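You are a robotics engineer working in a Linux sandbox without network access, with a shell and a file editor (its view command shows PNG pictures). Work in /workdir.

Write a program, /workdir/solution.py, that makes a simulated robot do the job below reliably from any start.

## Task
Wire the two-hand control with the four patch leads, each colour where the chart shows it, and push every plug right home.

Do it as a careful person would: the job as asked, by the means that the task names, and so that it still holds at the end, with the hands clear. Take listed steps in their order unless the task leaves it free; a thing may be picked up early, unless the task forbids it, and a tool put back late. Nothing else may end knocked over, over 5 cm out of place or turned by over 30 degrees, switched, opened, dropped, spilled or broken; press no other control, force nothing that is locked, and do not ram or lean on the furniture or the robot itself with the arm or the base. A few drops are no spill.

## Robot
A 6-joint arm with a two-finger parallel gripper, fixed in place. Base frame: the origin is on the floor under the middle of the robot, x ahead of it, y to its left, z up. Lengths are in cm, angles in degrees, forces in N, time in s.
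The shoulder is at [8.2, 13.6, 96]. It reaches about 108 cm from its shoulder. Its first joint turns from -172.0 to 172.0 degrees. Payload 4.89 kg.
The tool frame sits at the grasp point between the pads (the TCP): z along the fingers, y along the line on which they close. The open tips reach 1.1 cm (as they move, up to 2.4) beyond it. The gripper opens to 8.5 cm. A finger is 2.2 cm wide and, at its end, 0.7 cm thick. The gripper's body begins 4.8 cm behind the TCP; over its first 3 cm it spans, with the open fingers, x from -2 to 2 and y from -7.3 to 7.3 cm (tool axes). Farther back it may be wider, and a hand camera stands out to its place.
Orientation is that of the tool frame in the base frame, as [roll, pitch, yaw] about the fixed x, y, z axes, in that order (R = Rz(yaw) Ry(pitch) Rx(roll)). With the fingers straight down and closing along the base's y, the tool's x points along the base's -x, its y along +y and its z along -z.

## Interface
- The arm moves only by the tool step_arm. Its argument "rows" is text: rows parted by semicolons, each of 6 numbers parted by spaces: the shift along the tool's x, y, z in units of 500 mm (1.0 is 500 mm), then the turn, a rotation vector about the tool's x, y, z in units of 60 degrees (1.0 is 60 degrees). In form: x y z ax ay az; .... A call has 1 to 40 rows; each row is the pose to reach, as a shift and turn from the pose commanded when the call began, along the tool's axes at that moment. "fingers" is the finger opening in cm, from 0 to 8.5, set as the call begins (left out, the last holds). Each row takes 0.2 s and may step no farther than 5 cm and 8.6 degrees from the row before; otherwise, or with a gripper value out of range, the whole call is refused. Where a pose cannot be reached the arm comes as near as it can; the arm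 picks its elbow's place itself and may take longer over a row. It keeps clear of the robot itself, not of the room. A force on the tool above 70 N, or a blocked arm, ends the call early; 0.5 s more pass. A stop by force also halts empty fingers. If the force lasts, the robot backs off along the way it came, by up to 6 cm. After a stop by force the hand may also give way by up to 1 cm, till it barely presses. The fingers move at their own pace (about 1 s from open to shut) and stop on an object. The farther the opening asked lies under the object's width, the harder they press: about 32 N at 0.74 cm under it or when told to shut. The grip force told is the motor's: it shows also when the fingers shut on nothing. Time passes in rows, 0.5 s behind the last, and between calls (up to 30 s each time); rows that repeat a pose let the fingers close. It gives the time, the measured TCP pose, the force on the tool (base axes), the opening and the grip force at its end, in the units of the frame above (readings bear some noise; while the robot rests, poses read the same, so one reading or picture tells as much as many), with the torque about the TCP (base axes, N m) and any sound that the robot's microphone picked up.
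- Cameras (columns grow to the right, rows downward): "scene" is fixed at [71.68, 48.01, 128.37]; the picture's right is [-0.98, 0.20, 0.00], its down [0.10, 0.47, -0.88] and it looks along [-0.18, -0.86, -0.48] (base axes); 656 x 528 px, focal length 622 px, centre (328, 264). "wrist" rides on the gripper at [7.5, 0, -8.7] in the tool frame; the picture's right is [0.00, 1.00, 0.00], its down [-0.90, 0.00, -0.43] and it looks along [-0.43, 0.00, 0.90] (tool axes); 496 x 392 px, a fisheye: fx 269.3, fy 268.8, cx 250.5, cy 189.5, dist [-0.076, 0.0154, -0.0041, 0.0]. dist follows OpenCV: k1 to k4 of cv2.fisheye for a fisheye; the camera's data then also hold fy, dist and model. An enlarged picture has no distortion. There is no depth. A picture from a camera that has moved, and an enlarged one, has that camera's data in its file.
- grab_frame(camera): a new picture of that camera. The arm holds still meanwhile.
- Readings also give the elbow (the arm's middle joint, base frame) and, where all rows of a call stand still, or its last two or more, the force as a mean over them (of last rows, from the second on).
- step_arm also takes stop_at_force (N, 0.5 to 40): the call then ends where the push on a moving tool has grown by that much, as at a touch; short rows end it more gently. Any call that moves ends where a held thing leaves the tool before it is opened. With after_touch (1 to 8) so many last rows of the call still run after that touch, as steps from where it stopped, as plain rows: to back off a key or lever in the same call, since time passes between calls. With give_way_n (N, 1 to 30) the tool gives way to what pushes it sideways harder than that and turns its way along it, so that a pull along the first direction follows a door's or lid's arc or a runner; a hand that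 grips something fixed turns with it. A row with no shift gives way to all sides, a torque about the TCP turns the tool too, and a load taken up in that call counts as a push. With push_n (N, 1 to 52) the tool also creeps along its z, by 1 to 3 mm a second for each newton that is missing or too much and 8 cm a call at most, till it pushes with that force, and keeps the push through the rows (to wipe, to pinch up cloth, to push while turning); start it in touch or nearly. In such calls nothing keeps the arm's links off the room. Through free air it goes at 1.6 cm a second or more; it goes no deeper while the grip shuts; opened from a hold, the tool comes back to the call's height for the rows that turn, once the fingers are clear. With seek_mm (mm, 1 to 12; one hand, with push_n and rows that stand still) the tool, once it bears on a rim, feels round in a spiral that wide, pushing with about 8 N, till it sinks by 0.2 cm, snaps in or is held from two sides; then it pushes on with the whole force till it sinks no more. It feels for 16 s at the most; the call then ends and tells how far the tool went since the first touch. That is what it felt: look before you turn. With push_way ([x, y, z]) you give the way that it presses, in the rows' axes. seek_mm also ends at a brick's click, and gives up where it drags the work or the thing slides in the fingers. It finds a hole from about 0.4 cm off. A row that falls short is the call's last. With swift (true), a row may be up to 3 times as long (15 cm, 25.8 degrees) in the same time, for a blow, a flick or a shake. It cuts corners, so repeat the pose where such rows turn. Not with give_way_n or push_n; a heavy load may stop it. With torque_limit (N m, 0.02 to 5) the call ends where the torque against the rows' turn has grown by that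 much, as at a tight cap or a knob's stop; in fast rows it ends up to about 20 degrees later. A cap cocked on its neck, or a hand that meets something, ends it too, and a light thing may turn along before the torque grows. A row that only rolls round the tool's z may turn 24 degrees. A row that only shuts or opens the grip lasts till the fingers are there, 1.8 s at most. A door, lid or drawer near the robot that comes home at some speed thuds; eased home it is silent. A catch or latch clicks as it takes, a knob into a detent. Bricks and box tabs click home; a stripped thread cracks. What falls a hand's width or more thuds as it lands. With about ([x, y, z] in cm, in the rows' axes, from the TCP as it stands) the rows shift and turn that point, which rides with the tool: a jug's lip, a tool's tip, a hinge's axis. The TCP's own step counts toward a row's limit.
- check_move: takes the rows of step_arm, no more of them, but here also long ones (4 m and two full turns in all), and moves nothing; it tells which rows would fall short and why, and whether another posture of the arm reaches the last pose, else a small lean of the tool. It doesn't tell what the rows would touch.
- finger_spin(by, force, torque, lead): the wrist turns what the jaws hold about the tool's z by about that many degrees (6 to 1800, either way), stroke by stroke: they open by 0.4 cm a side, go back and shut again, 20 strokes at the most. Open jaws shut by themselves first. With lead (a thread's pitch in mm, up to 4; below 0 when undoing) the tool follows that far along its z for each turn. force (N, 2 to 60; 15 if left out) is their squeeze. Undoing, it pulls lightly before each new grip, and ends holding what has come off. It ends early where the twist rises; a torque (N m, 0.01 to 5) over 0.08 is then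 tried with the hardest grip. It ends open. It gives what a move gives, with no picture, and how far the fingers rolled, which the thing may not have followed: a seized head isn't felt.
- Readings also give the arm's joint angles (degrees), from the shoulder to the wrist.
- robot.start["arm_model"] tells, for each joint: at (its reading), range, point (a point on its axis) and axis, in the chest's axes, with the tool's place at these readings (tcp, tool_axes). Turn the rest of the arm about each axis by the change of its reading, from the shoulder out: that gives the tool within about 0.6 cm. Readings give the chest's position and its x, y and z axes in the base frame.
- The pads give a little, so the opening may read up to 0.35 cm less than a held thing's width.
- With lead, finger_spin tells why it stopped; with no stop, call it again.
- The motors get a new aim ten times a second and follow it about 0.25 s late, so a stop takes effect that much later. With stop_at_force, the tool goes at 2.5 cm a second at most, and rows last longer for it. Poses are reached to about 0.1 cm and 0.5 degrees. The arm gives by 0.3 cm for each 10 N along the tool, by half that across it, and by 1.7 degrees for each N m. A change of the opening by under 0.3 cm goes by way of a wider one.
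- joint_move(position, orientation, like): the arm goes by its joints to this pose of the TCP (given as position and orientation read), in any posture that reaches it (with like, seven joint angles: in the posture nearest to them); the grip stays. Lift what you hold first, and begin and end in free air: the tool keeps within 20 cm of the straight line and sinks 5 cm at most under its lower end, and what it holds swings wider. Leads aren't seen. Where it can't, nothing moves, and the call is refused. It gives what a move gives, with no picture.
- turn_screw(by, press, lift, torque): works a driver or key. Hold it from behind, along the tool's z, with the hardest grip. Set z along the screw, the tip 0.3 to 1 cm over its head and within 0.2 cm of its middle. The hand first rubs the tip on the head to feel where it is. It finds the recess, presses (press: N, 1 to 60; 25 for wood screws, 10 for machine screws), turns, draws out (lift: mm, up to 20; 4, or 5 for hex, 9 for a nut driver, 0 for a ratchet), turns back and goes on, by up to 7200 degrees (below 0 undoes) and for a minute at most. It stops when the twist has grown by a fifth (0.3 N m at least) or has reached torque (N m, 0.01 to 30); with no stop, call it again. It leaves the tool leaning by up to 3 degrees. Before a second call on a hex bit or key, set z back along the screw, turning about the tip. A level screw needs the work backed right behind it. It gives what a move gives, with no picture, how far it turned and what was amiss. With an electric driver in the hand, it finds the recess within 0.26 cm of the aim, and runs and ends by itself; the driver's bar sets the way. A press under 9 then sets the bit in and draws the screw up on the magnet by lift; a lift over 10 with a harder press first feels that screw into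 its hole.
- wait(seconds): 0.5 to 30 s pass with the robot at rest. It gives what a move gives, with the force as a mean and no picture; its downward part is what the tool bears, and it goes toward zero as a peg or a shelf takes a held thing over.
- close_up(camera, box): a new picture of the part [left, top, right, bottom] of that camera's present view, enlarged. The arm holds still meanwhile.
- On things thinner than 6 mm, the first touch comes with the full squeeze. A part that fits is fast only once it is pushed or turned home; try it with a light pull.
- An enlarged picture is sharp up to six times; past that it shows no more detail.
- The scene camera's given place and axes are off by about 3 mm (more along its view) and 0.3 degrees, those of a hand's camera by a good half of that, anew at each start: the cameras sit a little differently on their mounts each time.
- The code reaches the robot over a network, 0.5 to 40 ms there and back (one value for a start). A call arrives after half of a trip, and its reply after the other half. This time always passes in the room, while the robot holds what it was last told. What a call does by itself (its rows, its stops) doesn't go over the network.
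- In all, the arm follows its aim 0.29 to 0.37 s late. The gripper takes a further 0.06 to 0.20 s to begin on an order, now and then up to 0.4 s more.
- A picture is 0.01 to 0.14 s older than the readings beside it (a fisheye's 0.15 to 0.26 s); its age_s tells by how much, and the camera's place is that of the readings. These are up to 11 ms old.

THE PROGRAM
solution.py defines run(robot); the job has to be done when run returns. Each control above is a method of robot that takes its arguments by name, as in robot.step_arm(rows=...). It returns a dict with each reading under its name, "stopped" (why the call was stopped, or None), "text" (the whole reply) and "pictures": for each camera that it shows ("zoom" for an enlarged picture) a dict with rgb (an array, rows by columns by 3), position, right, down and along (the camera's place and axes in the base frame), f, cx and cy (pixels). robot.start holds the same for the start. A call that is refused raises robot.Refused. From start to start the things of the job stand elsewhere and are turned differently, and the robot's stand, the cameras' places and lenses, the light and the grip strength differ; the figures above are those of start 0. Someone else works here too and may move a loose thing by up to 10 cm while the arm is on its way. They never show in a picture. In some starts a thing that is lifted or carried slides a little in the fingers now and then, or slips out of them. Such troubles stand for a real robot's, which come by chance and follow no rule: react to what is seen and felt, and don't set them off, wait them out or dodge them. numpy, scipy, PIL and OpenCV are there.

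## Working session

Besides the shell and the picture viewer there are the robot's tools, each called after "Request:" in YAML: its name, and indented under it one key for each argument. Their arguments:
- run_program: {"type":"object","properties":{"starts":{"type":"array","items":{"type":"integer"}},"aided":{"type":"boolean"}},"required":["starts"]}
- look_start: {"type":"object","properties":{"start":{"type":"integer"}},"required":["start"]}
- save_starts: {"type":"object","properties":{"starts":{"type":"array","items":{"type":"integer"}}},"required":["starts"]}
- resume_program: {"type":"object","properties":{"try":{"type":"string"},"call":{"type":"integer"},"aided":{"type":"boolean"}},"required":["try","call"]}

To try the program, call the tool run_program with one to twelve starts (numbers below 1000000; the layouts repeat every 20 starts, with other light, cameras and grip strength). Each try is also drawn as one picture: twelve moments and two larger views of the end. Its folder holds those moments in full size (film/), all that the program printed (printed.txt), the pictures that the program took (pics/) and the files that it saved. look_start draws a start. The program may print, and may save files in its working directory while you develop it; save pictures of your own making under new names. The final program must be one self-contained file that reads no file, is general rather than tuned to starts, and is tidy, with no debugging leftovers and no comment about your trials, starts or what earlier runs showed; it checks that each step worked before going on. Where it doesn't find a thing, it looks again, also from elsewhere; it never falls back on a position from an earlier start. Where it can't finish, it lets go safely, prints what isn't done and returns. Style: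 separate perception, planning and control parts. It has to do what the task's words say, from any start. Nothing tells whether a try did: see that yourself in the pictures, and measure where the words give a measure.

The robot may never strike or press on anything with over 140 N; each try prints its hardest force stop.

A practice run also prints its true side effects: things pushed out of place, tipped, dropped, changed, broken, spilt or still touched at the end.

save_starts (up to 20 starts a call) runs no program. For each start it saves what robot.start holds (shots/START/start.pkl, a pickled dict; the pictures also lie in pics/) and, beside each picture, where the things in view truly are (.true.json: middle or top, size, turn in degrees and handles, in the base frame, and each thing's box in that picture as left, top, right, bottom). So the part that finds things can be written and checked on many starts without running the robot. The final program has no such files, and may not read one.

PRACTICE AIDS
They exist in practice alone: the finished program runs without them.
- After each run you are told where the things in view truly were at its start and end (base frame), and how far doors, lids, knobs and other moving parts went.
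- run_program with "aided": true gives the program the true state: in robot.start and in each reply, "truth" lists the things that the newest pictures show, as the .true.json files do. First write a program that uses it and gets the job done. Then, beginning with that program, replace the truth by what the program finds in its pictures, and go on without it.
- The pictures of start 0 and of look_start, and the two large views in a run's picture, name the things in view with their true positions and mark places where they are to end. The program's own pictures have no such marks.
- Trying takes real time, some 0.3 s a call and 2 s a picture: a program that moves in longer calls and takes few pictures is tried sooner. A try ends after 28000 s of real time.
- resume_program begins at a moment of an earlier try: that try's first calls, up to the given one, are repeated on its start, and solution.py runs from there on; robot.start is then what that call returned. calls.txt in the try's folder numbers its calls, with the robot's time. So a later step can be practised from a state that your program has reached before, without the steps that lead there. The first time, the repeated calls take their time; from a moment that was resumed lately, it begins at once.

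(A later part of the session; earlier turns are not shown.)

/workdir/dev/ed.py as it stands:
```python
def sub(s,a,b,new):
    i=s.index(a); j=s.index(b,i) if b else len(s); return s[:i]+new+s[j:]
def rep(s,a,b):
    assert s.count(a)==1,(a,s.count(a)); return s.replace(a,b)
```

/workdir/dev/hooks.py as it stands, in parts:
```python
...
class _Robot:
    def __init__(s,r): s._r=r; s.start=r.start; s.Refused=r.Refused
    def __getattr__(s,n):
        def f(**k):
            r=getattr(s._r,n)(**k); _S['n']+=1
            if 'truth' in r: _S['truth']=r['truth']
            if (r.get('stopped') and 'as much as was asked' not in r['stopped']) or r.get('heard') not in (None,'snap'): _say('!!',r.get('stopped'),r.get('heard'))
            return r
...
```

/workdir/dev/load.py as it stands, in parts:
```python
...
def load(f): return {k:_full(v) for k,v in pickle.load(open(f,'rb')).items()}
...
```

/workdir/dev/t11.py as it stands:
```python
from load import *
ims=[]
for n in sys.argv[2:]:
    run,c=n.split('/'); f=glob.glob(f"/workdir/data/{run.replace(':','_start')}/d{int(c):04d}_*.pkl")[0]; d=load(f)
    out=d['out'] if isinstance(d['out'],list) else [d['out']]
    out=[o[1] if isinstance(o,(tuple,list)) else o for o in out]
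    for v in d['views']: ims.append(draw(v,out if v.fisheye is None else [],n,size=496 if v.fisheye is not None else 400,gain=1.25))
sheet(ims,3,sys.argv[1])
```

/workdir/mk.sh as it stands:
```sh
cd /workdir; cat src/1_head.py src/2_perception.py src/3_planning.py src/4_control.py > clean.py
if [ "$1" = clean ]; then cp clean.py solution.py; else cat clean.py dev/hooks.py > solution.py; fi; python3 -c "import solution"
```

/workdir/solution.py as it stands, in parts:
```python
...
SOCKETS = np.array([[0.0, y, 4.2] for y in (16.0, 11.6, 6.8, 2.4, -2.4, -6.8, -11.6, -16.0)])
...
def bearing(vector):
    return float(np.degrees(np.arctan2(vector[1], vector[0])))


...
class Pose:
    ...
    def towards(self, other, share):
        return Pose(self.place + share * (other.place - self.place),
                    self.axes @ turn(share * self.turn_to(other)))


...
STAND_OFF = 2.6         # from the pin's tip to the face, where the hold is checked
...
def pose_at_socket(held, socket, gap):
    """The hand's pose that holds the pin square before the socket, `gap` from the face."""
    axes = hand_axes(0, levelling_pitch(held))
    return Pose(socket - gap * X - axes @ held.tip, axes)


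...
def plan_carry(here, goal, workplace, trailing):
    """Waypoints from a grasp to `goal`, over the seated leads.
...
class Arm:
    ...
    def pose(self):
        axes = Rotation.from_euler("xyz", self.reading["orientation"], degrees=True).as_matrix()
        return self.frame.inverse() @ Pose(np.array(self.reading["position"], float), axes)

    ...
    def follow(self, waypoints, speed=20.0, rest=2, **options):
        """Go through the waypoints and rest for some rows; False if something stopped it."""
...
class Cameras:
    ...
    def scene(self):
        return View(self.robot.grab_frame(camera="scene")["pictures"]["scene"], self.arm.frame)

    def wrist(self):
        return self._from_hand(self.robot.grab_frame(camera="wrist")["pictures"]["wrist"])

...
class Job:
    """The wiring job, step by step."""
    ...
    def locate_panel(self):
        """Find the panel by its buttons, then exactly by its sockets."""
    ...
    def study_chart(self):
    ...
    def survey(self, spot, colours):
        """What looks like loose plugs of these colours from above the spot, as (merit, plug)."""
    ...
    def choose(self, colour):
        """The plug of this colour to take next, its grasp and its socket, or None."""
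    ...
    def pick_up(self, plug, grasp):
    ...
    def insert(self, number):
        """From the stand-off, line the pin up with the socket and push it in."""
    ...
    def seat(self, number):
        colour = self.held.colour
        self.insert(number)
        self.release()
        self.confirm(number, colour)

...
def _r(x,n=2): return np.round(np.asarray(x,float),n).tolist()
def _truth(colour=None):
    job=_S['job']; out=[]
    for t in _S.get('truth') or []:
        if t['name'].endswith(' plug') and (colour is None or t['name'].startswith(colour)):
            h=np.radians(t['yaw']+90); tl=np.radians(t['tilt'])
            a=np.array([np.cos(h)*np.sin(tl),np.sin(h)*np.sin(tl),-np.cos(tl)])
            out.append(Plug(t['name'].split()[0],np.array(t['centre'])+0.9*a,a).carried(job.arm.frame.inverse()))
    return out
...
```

```bash
cd /workdir && python3 dev/sum.py 008 | awk '/^==/{n=0} n++<12' | cut -c1-150; grep -m3 "press" runs/008_start0/log.txt | cut -c1-250; grep -m6 -n "blue(" runs/008_start12/log.txt | cut -c1-150
```

```text
== 008_start0 surveys 11 loose 8 miss 0 regrip 0 lay 0
== 008_start4 surveys 306 loose 27 miss 0 regrip 1 lay 1
   [104 154s] held False black c[-5.3, -15.86, 4.29] h-0 s4.1 ERR[-0.02, 0.04, 0.05] dh-0 ds4.1 0.9/1 moved [0.0, 0.05, -0.26] w 1.29
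   [199 296s] grasp (10.2, 1.9, True, [-0.5, -0.0, 2.07], [-0.04, -0.19, -0.98])
   [206 306s] !! stopped in row 7: the force on the tool passed its limit at 90 N (the readings are from after the stop); the commanded pose is now th
   Lead yellow: the hand was stopped with the plug (stopped in row 7: the force on the tool passed its limit at 90 N (the readings are from after the 
   [206 308s] laydown [-8.0, 22.0, 3.0]
   [254 386s] held False None 0.0/15 moved None w 1.31
   Lead yellow: the plug does not lie properly in the fingers.
   [303 463s] held False None 0.0/15 moved None w 1.28
   Lead yellow: the plug does not lie properly in the fingers.
   [350 537s] held False None 0.0/15 moved None w 1.27
   Lead yellow: the plug does not lie properly in the fingers.
== 008_start5 surveys 10 loose 8 miss 1 regrip 0 lay 0
   [113 169s] held False black c[-5.26, -16.16, 4.29] h-1 s6.8 ERR[0.05, -0.17, 0.09] dh0 ds6.8 0.88/1 moved [-0.02, -0.04, -0.46] w 1.24
   [117 176s] press False [0.18, -15.84, 4.27] w 1.24 , [-0.44, -15.91, 4.33], [0.18, -15.84, 4.27]]
   [119 177s] held True black c[-5.06, -15.94, 4.23] h0 s-6.4 ERR[-0.03, -0.09, 0.03] dh2 ds0.6 1.0/1 moved [0.1, 0.05, 0.41] w 1.24
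== 008_start6 surveys 11 loose 9 miss 0 regrip 0 lay 1
   [106 158s] laydown [-11.0, 18.0, 3.0]
== 008_start9 surveys 11 loose 10 miss 0 regrip 0 lay 1
   [118 181s] grasp None
   [147 225s] grasp (6.8, 1.9, False, [1.2, -0.03, 2.16], [0.22, 0.09, -0.97])
   [154 235s] laydown [-6.0, -24.0, 3.0]
== 008_start10 surveys 10 loose 8 miss 0 regrip 0 lay 0
== 008_start11 surveys 11 loose 8 miss 0 regrip 0 lay 0
== 008_start12 surveys 80 loose 6 miss 1 regrip 0 lay 0
   [58 84s] held False black c[-5.33, -15.96, 4.33] h-0 s7.5 ERR[-0.02, -0.02, 0.07] dh-0 ds6.5 0.9/1 moved [-0.02, 0.02, -0.49] w 1.26
   [62 89s] press False [0.16, -15.95, 4.16] w 1.26 , [-0.45, -15.98, 4.22], [0.16, -15.95, 4.16]]
   [64 91s] held True black c[-5.21, -16.01, 4.1] h-0 s-7.5 ERR[-0.05, -0.07, -0.05] dh1 ds-0.5 1.0/1 moved [0.11, -0.01, 0.5] w 1.26
   Lead blue: no loose plug was found where the hand can take it.
   Lead blue: no loose plug was found where the hand can take it.
   Lead blue: no loose plug was found where the hand can take it.
   Lead blue: no loose plug was found where the hand can take it.
   Lead blue: no loose plug was found where the hand can take it.
   Lead blue: no loose plug was found where the hand can take it.
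   Lead blue: no loose plug was found where the hand can take it.
   Lead blue: no loose plug was found where the hand can take it.
[39 60s] press True [1.84, -2.43, 4.15] w 1.3 trail [[-2.7, -2.49, 3.97], [-1.32, -2.3, 4.27], [-0.73, -2.45, 4.14], [-0.48, -2.46, 4.17], [1.84, -2.43, 4.15, 'snap'], [1.84, -2.43, 4.15]]
[63 97s] press True [1.84, -16.01, 4.12] w 1.24 trail [[-1.38, -15.91, 4.16], [-0.78, -15.99, 4.12], [-0.31, -15.95, 4.2], [1.62, -16.01, 4.17], [1.82, -16.01, 4.17, 'snap'], [1.84, -16.01, 4.12]]
[89 135s] press True [1.86, 6.81, 4.09] w 1.3 trail [[-2.61, 7.04, 3.96], [-1.39, 6.88, 4.18], [-0.85, 6.77, 4.18], [-0.4, 6.82, 4.27], [1.87, 6.8, 4.1, 'snap'], [1.86, 6.81, 4.09]]
5:[16 24s] survey [-8.0, -24.0] blue(-5,-35 h-5 1.00) blue(-5,-41 h-5 0.98) black(-12,-12 h-15 1.00) black(-13,-18 h-10 0.99)
41:[125 181s] survey [-5.0, -35.0] blue(-5,-35 h-5 0.99) blue(-5,-41 h-5 0.98)
42:[127 183s] survey [-8.0, -24.0] blue(-5,-35 h-5 1.00) blue(-5,-41 h-5 0.98)
43:[129 186s] survey [-16.0, -38.0] blue(-5,-41 h-5 0.99) blue(-5,-35 h-5 0.95)
45:[131 188s] survey [-5.0, -35.0] blue(-5,-35 h-5 0.99) blue(-5,-41 h-5 0.98)
46:[133 190s] survey [-8.0, -24.0] blue(-5,-35 h-5 1.00) blue(-5,-41 h-5 0.99)
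```

```bash
cd /workdir && awk -F'[][ ]' '$2>=190 && $2<=256' runs/008_start4/log.txt | cut -c1-200; cd dev; python3 t11.py c1.png 008:4/195 008:4/199 008:4/254 008:4/1142 2>&1 | tail -1; ls ../data/008_start4 | sed -n 45,60p; sed -n 200,208p ../runs/008_start4/calls.txt | cut -c1-250
```

```text
[191 286s] survey [-8.0, 24.0] yellow(-5,10 h0 0.71) yellow(-17,10 h170 0.66) yellow(-6,16 h-10 0.63)
[193 288s] survey [8.0, 33.0] yellow(-4,15 h-10 0.81)
[195 291s] survey [-4.0, 15.0, 1.0] yellow(-4,15 h-15 0.98) yellow(-17,10 h175 0.66)
[199 296s] loose yellow c[-2.71, 14.7, 0.72] h-13 s0.3 ERR[-0.04, -0.02, -0.01] dh0 ds0.3 0.82/1
[199 296s] grasp (10.2, 1.9, True, [-0.5, -0.0, 2.07], [-0.04, -0.19, -0.98])
[205 306s] held False yellow c[-2.74, 14.73, 0.68] h-13 s-1.4 ERR[-0.13, -0.06, 0.04] dh-0 ds-1.4 0.86/1 moved [0.04, -0.06, 0.11] w 1.3
[206 306s] !! stopped in row 7: the force on the tool passed its limit at 90 N (the readings are from after the stop); the commanded pose is now the measured one rip
[206 308s] laydown [-8.0, 22.0, 3.0]
[213 318s] survey [-11.0, 22.0] yellow(-6,22 h-165 0.77) yellow(-15,10 h-175 0.64) yellow(-5,10 h0 0.63)
[215 320s] survey [-8.0, 24.0] yellow(-6,22 h15 0.77) yellow(-5,10 h0 0.66) yellow(-18,10 h160 0.64) yellow(-14,10 h-10 0.63)
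[217 323s] survey [-20.0, 12.0] 
[219 327s] survey [-16.0, 40.0] yellow(-6,22 h15 0.91)
[221 330s] survey [-6.0, 22.0, 1.0] yellow(-6,22 h20 0.80) yellow(-6,11 h0 0.66) yellow(-15,10 h-175 0.65)
[223 332s] survey [8.0, 33.0] yellow(-6,22 h20 0.76)
[225 336s] survey [-9.0, 0.0] yellow(-6,22 h15 1.00)
[227 339s] survey [-6.0, 22.0, 1.0] yellow(-6,22 h20 0.78) yellow(-5,11 h0 0.68) yellow(-15,10 h-175 0.65)
[229 342s] survey [8.0, 0.0] yellow(-6,22 h15 0.98)
[231 346s] survey [-6.0, 22.0, 1.0] yellow(-6,22 h20 0.79) yellow(-5,11 h0 0.69) yellow(-15,10 h-175 0.64)
[233 349s] survey [-20.0, -12.0] 
[235 354s] survey [20.0, 40.0] 
[237 360s] survey [-8.0, -24.0] 
[239 362s] survey [8.0, -33.0] 
[241 365s] survey [-16.0, -38.0] 
[243 369s] survey [20.0, -38.0] 
[247 376s] loose yellow c[-5.15, 22.2, 0.67] h14 s0.3 ERR[-0.07, -0.01, -0.07] dh-0 ds0.3 0.82/1
[247 376s] grasp (1.2, 2.6, True, [-0.0, 0.0, 2.02], [0.03, -0.1, -0.99])
[254 386s] held False None 0.0/15 moved None w 1.31
d0213_survey.pkl
d0215_survey.pkl
d0217_survey.pkl
d0219_survey.pkl
d0221_survey.pkl
d0223_survey.pkl
d0225_survey.pkl
d0227_survey.pkl
d0229_survey.pkl
d0231_survey.pkl
d0233_survey.pkl
d0235_survey.pkl
d0237_survey.pkl
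d0239_survey.pkl
d0241_survey.pkl
d0243_survey.pkl
200 298.5 s step_arm
201 301.3 s step_arm
202 302.3 s step_arm
203 304.5 s step_arm
204 305.9 s step_arm
205 305.9 s close_up
206 307.8 s step_arm
207 311.8 s step_arm
208 312.6 s step_arm
```

View /workdir/runs/008_start4/film.png

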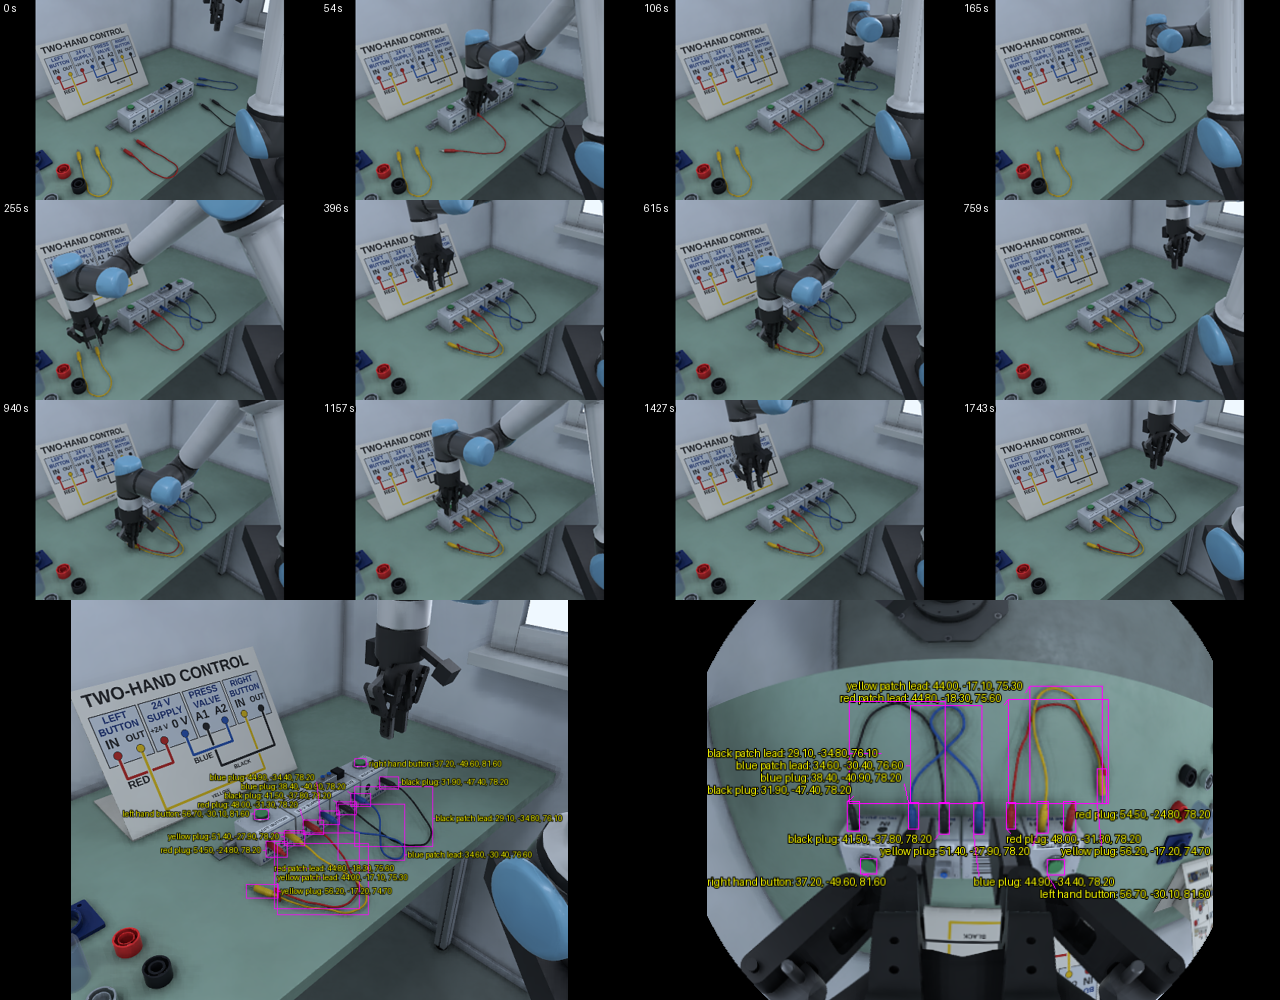

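```bash
cd /workdir && for s in 008_start4 007_start3 007_start14; do grep -m2 "loose yellow" data/$s/log.txt | cut -c1-80; done; grep "loose" data/008_start{0,5,6,9,10,11,12}/log.txt | sed 's/data.008_start//; s/.log.txt//' | awk '{printf "%s %s %s%s%s %s | ", (NR>1&&substr($1,1,index($1,":"))==p)?"":"\n"substr($1,1,index($1,":")), $4,$5,$6,"",$8; p=substr($1,1,index($1,":"))}'
cat > dev/exp.py <<'E'


# ---- experiment: trace the trailing plug
def _setup(job,seated):
    job.locate_panel(); job.study_chart(); job.workplace.seated|=set(seated); job.home|=set(seated)
def _trace(job,waypoints,step=4.0,speed=11):
    last=job.arm.pose
    for w in waypoints:
        n=int(np.linalg.norm(w.place-last.place)/step)+1
        for k in range(1,n+1):
            job.arm.follow([last.towards(w,k/n)],speed,rest=0); job.cameras.scene(); T=_truth(job.held.colour)
            if len(T)<2: job.cameras.wrist(); T=_truth(job.held.colour)
            T=[t for t in T if np.linalg.norm(t.middle-job.arm.pose(job.held.middle))>1.5]
            print('[ hand',_r(job.arm.pose.place,0),[(_r(t.middle,1),round(bearing(t.axis)),round(np.degrees(np.arcsin(t.axis[2])))) for t in T])
        last=w
def _wire(job):
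    _setup(job,[0,2,3,4,5,7]); job.places['yellow']=np.array([0,33.])
    plug,grasp,number=job.choose('yellow'); job.pick_up(plug,grasp)
    goal=pose_at_socket(job.held,SOCKETS[number],STAND_OFF)
    _trace(job,plan_carry(job.arm.pose,goal,job.workplace,True)); job.seat(number); job.survey(np.array([-5,22.]),['yellow'])
Job.wire=_wire
E
sh mk.sh; cat dev/exp.py >> solution.py
```

```text
[169 252s] loose yellow c[0.92, 31.87, 0.67] h-22 s-0.0 ERR[0.0, -0.03, 0.03] dh
[199 296s] loose yellow c[-2.71, 14.7, 0.72] h-13 s0.3 ERR[-0.04, -0.02, -0.01] 
[226 343s] loose yellow c[9.78, 31.99, 0.62] h-1 s-0.1 ERR[-0.04, 0.04, 0.02] dh
[251 383s] loose yellow c[-3.83, 19.06, 0.66] h41 s-0.2 ERR[-0.04, 0.08, -0.04] 
[294 484s] loose yellow c[10.53, 32.55, 0.61] h-35 s-0.1 ERR[0.0, -0.02, -0.07] 
[325 531s] loose yellow c[-7.54, 26.03, 0.66] h38 s0.1 ERR[0.07, -0.11, -0.13] d

0: black c[-5.74,-11.44, h-6 |  black c[-6.36,-17.35, h-35 |  red c[-12.01,14.86, h10 |  red c[-12.64,21.44, h55 |  blue c[11.19,-29.62, h20 |  blue c[-9.2,-20.51, h-41 |  yellow c[-7.28,29.64, h-3 |  yellow c[-9.4,31.85, h57 | 
5: red c[-11.42,13.87, h-35 |  red c[-7.16,19.22, h32 |  black c[-12.43,-10.96, h7 |  black c[-11.06,-17.77, h-51 |  blue c[6.65,-32.08, h13 |  blue c[-10.3,-20.93, h-45 |  yellow c[4.54,30.14, h-13 |  yellow c[-2.99,29.17, h34 | 
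6: black c[-8.12,-12.02, h-23 |  black c[-10.32,-17.69, h-48 |  red c[-12.6,18.93, h7 |  red c[-12.68,24.25, h59 |  red c[-8.71,18.57, h33 |  blue c[-5.29,-29.14, h-0 |  blue c[-9.54,-27.71, h-59 |  yellow c[3.93,27.81, h24 |  yellow c[-3.14,28.95, h41 | 
9: black c[-13.01,-19.03, h-8 |  black c[-14.24,-22.64, h-71 |  red c[-12.16,16.92, h-6 |  red c[-10.91,23.42, h53 |  blue c[3.83,-24.6, h-16 |  blue c[2.17,-30.35, h-16 |  blue c[-3.07,-19.45, h-30 |  blue c[-6.0,-24.27, h-38 |  yellow c[-2.49,30.64, h3 |  yellow c[-6.77,31.52, h49 | 
10: black c[-6.38,-13.58, h12 |  black c[-5.17,-19.19, h-37 |  red c[-13.77,15.69, h0 |  red c[-13.08,22.65, h58 |  blue c[12.08,-34.23, h-34 |  blue c[-8.95,-19.87, h-38 |  yellow c[4.35,32.41, h7 |  yellow c[-4.29,30.48, h40 | 
11: red c[-7.12,14.44, h24 |  red c[-9.34,20.27, h40 |  black c[-9.06,-15.18, h-13 |  black c[-10.35,-20.86, h-55 |  blue c[8.16,-26.55, h21 |  blue c[-7.35,-22.72, h-41 |  yellow c[0.7,26.06, h-15 |  yellow c[-3.02,28.2, h31 | 
12: black c[-10.97,-12.12, h-12 |  black c[-11.94,-18.18, h-55 |  red c[-4.58,19.25, h4 |  red c[-5.18,24.79, h40 |  loose plugwas where |  loose plugwas where |  loose plugwas where |  loose plugwas where |  loose plugwas where |  loose plugwas where |  loose plugwas where |  yellow c[1.37,31.28, h-2 |  yellow c[-5.09,30.63, h42 |  loose plugwas where |  loose plugwas where |  loose plugwas where |  loose plugwas where |  loose plugwas where |  loose plugwas where |  loose plugwas where |  loose plugwas where |  loose plugwas where |  loose plugwas where |  loose plugwas where |  loose plugwas where |  loose plugwas where |  loose plugwas where | 
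```

Request:
resume_program:
  try: "008_start4"
  call: 162
  aided: true

```text
start 4: the program crashed; ended at 244 s after 0 calls; force stops 0; side effects: none; picture: runs/009_start4/film.png
truly, at the start (base frame, cm): red patch lead middle [46.3, -8.9, 74.3]; red plug middle [57.0, -14.1, 74.6], turned -131.0 degrees; red plug middle [53.1, -18.6, 74.6], turned -131.0 degrees; yellow patch lead middle [64.8, -3.3, 74.3]; yellow plug middle [72.6, -12.5, 74.6], turned -157.0 degrees; yellow plug middle [67.0, -14.8, 74.6], turned -157.0 degrees; black patch lead middle [18.6, -33.0, 74.2]; black plug middle [27.5, -40.9, 74.6], turned -146.0 degrees; black plug middle [22.5, -44.2, 74.6], turned -146.0 degrees; blue patch lead middle [15.5, -58.7, 74.3]; blue plug middle [27.4, -58.7, 74.6], turned -105.0 degrees; blue plug middle [25.8, -64.5, 74.6], turned -105.0 degrees; right hand button middle [37.2, -49.6, 81.6], slid to -0.0 (shut 0.0, open 0.4)
truly, at the end (base frame, cm): red patch lead middle [43.3, -20.2, 76.1]; red plug middle [54.5, -24.8, 78.2], turned -135.0 degrees; red plug middle [48.0, -31.3, 78.2], turned -135.0 degrees; yellow patch lead middle [64.8, -3.3, 74.3]; yellow plug middle [72.6, -12.5, 74.6], turned -157.0 degrees; yellow plug middle [67.0, -14.8, 74.6], turned -157.0 degrees; black patch lead middle [29.1, -34.8, 76.1]; black plug middle [41.5, -37.8, 78.2], turned -135.0 degrees; black plug middle [31.9, -47.4, 78.2], turned -135.0 degrees; blue patch lead middle [34.6, -30.4, 76.6]; blue plug middle [38.4, -40.9, 78.2], turned -135.0 degrees; blue plug middle [44.9, -34.4, 78.2], turned -135.0 degrees; left hand button middle [56.7, -30.1, 81.6], slid to -0.0 (shut 0.0, open 0.4); right hand button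 middle [37.2, -49.6, 81.6], slid to -0.0 (shut 0.0, open 0.4); wiring chart middle [73.3, -52.3, 87.3], turned -138.0 degrees; red workpiece middle [75.0, -4.9, 75.2], turned -135.0 degrees
truly, parts that move: right hand button slides from 0 (shut) to 4 (open) mm: -0 at the start, -0 to -0 on the way, -0 at the end; left hand button slides from 0 (shut) to 4 (open) mm: -0 at the start, -0 to -0 on the way, -0 at the end
Traceback (most recent call last):
  File "solution.py", line 1423, in run
    _keep('end',views=[_S['job'].cameras.wrist()],out=None)
                       ^^^^^^^^^^^^^^^^^
AttributeError: 'NoneType' object has no attribute 'cameras'
```

```bash
cd /workdir && d=$(ls -dt runs/* | head -1); echo $d; cut -c1-120 $d/log.txt | tail -n +4
```

```text
runs/009_start4cut: runs/009_start4/log.txt: No such file or directory
```

```bash
cd /workdir && python3 - <<'E'
import sys; sys.path.insert(0,'dev')
from ed import *
p='dev/hooks.py'; s=open(p).read()
s=rep(s,"    def __init__(s,r): s._r=r; s.start=r.start; s.Refused=r.Refused\n",'''    def __init__(s,r):
        s._r=r; s.start=r.start; s.Refused=r.Refused
        if '_ARM' in _G:
            s.start=dict(r.wait(seconds=0.5),arm_model=_ARM); s.start['pictures']={c:r.grab_frame(camera=c)['pictures'][c] for c in ('scene','wrist')}
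        else: _pk.dump(r.start['arm_model'],open('arm.pkl','wb'))
''')
open(p,'w').write(s)
E
cat > dev/res.sh <<'E'
# usage: res.sh START|RUNDIR expfile
cd /workdir; sh mk.sh; cat $2 >> solution.py
python3 - $1 >> solution.py <<'P'
import pickle,sys,json,numpy as np
a=sys.argv[1]
m=pickle.load(open(f'shots/{a}/start.pkl','rb'))['arm_model'] if a.isdigit() else pickle.load(open(f'runs/{a}/arm.pkl','rb'))
print('_ARM=',json.loads(json.dumps(m,default=lambda x:np.asarray(x).tolist())))
P
E
sh dev/res.sh 4 dev/exp.py; tail -c 300 solution.py
```

```text
3, 0.0858, 0.0], [0.0, 0.0, 0.0], [0.9963, 0.0858, 0.0], [-0.9963, -0.0858, 0.0], [-0.0858, 0.9963, 0.0], [0.0001, 0.0, -1.0]], 'slides': [False, False, False, False, False, False, False], 'tcp': [24.09, -53.79, 9.06], 'tool_axes': [[-1.0, 0.0001, -0.0001], [0.0001, 1.0, 0.0], [0.0001, 0.0, -1.0]]}
```

Request:
resume_program:
  try: "008_start4"
  call: 162
  aided: true

```text
start 4: the program ran to its end; ended at 371 s after 97 calls; force stops 0; side effects: none; picture: runs/010_start4/film.png
truly, at the start (base frame, cm): red patch lead middle [46.3, -8.9, 74.3]; red plug middle [57.0, -14.1, 74.6], turned -131.0 degrees; red plug middle [53.1, -18.6, 74.6], turned -131.0 degrees; yellow patch lead middle [64.8, -3.3, 74.3]; yellow plug middle [72.6, -12.5, 74.6], turned -157.0 degrees; yellow plug middle [67.0, -14.8, 74.6], turned -157.0 degrees; black patch lead middle [18.6, -33.0, 74.2]; black plug middle [27.5, -40.9, 74.6], turned -146.0 degrees; black plug middle [22.5, -44.2, 74.6], turned -146.0 degrees; blue patch lead middle [15.5, -58.7, 74.3]; blue plug middle [27.4, -58.7, 74.6], turned -105.0 degrees; blue plug middle [25.8, -64.5, 74.6], turned -105.0 degrees; right hand button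 middle [37.2, -49.6, 81.6], slid to -0.0 (shut 0.0, open 0.4)
truly, at the end (base frame, cm): red patch lead middle [43.3, -20.2, 76.1]; red plug middle [54.5, -24.8, 78.2], turned -135.0 degrees; red plug middle [48.0, -31.3, 78.2], turned -135.0 degrees; yellow patch lead middle [64.8, -3.3, 74.3]; yellow plug middle [72.6, -12.5, 74.6], turned -157.0 degrees; yellow plug middle [67.0, -14.8, 74.6], turned -157.0 degrees; black patch lead middle [29.1, -34.8, 76.1]; black plug middle [41.5, -37.8, 78.2], turned -135.0 degrees; black plug middle [31.9, -47.4, 78.2], turned -135.0 degrees; blue patch lead middle [34.6, -30.4, 76.6]; blue plug middle [38.4, -40.9, 78.2], turned -135.0 degrees; blue plug middle [44.9, -34.4, 78.2], turned -135.0 degrees; right hand button middle [37.2, -49.6, 81.6], slid to -0.0 (shut 0.0, open 0.4); left hand button middle [56.7, -30.1, 81.6], slid to -0.0 (shut 0.0, open 0.4); wiring chart middle [73.3, -52.3, 87.3], turned -138.0 degrees
truly, parts that move: right hand button slides from 0 (shut) to 4 (open) mm: -0 at the start, -0 to -0 on the way, -0 at the end; left hand button slides from 0 (shut) to 4 (open) mm: -0 at the start, -0 to -0 on the way, -0 at the end
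Stopped: the control panel was not found.
Not done: no plug is right home in sockets [1, 2, 3, 4, 5, 6, 7, 8], counted from the left.
 real 92 cpu 8
```

```bash
cd /workdir && d=$(ls -dt runs/* | head -1); echo $d; cut -c1-120 $d/log.txt | tail -n +4
```

```text
runs/010_start4
```

```bash
cd /workdir; ls; wc -l src/*.py; cat mk.sh; cat dev/res.sh; cat dev/exp.py
```

```text
clean.py
data
dev
mk.sh
pics
runs
shots
solution.py
src
start0
v
  132 src/1_head.py
  487 src/2_perception.py
  279 src/3_planning.py
  453 src/4_control.py
 1351 total
cd /workdir; cat src/1_head.py src/2_perception.py src/3_planning.py src/4_control.py > clean.py
if [ "$1" = clean ]; then cp clean.py solution.py; else cat clean.py dev/hooks.py > solution.py; fi; python3 -c "import solution"
# usage: res.sh START|RUNDIR expfile
cd /workdir; sh mk.sh; cat $2 >> solution.py
python3 - $1 >> solution.py <<'P'
import pickle,sys,json,numpy as np
a=sys.argv[1]
m=pickle.load(open(f'shots/{a}/start.pkl','rb'))['arm_model'] if a.isdigit() else pickle.load(open(f'runs/{a}/arm.pkl','rb'))
print('_ARM=',json.loads(json.dumps(m,default=lambda x:np.asarray(x).tolist())))
P


# ---- experiment: trace the trailing plug
def _setup(job,seated):
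    job.locate_panel(); job.study_chart(); job.workplace.seated|=set(seated); job.home|=set(seated)
def _trace(job,waypoints,step=4.0,speed=11):
    last=job.arm.pose
    for w in waypoints:
        n=int(np.linalg.norm(w.place-last.place)/step)+1
        for k in range(1,n+1):
            job.arm.follow([last.towards(w,k/n)],speed,rest=0); job.cameras.scene(); T=_truth(job.held.colour)
            if len(T)<2: job.cameras.wrist(); T=_truth(job.held.colour)
            T=[t for t in T if np.linalg.norm(t.middle-job.arm.pose(job.held.middle))>1.5]
            print('[ hand',_r(job.arm.pose.place,0),[(_r(t.middle,1),round(bearing(t.axis)),round(np.degrees(np.arcsin(t.axis[2])))) for t in T])
        last=w
def _wire(job):
    _setup(job,[0,2,3,4,5,7]); job.places['yellow']=np.array([0,33.])
    plug,grasp,number=job.choose('yellow'); job.pick_up(plug,grasp)
    goal=pose_at_socket(job.held,SOCKETS[number],STAND_OFF)
    _trace(job,plan_carry(job.arm.pose,goal,job.workplace,True)); job.seat(number); job.survey(np.array([-5,22.]),['yellow'])
Job.wire=_wire
```

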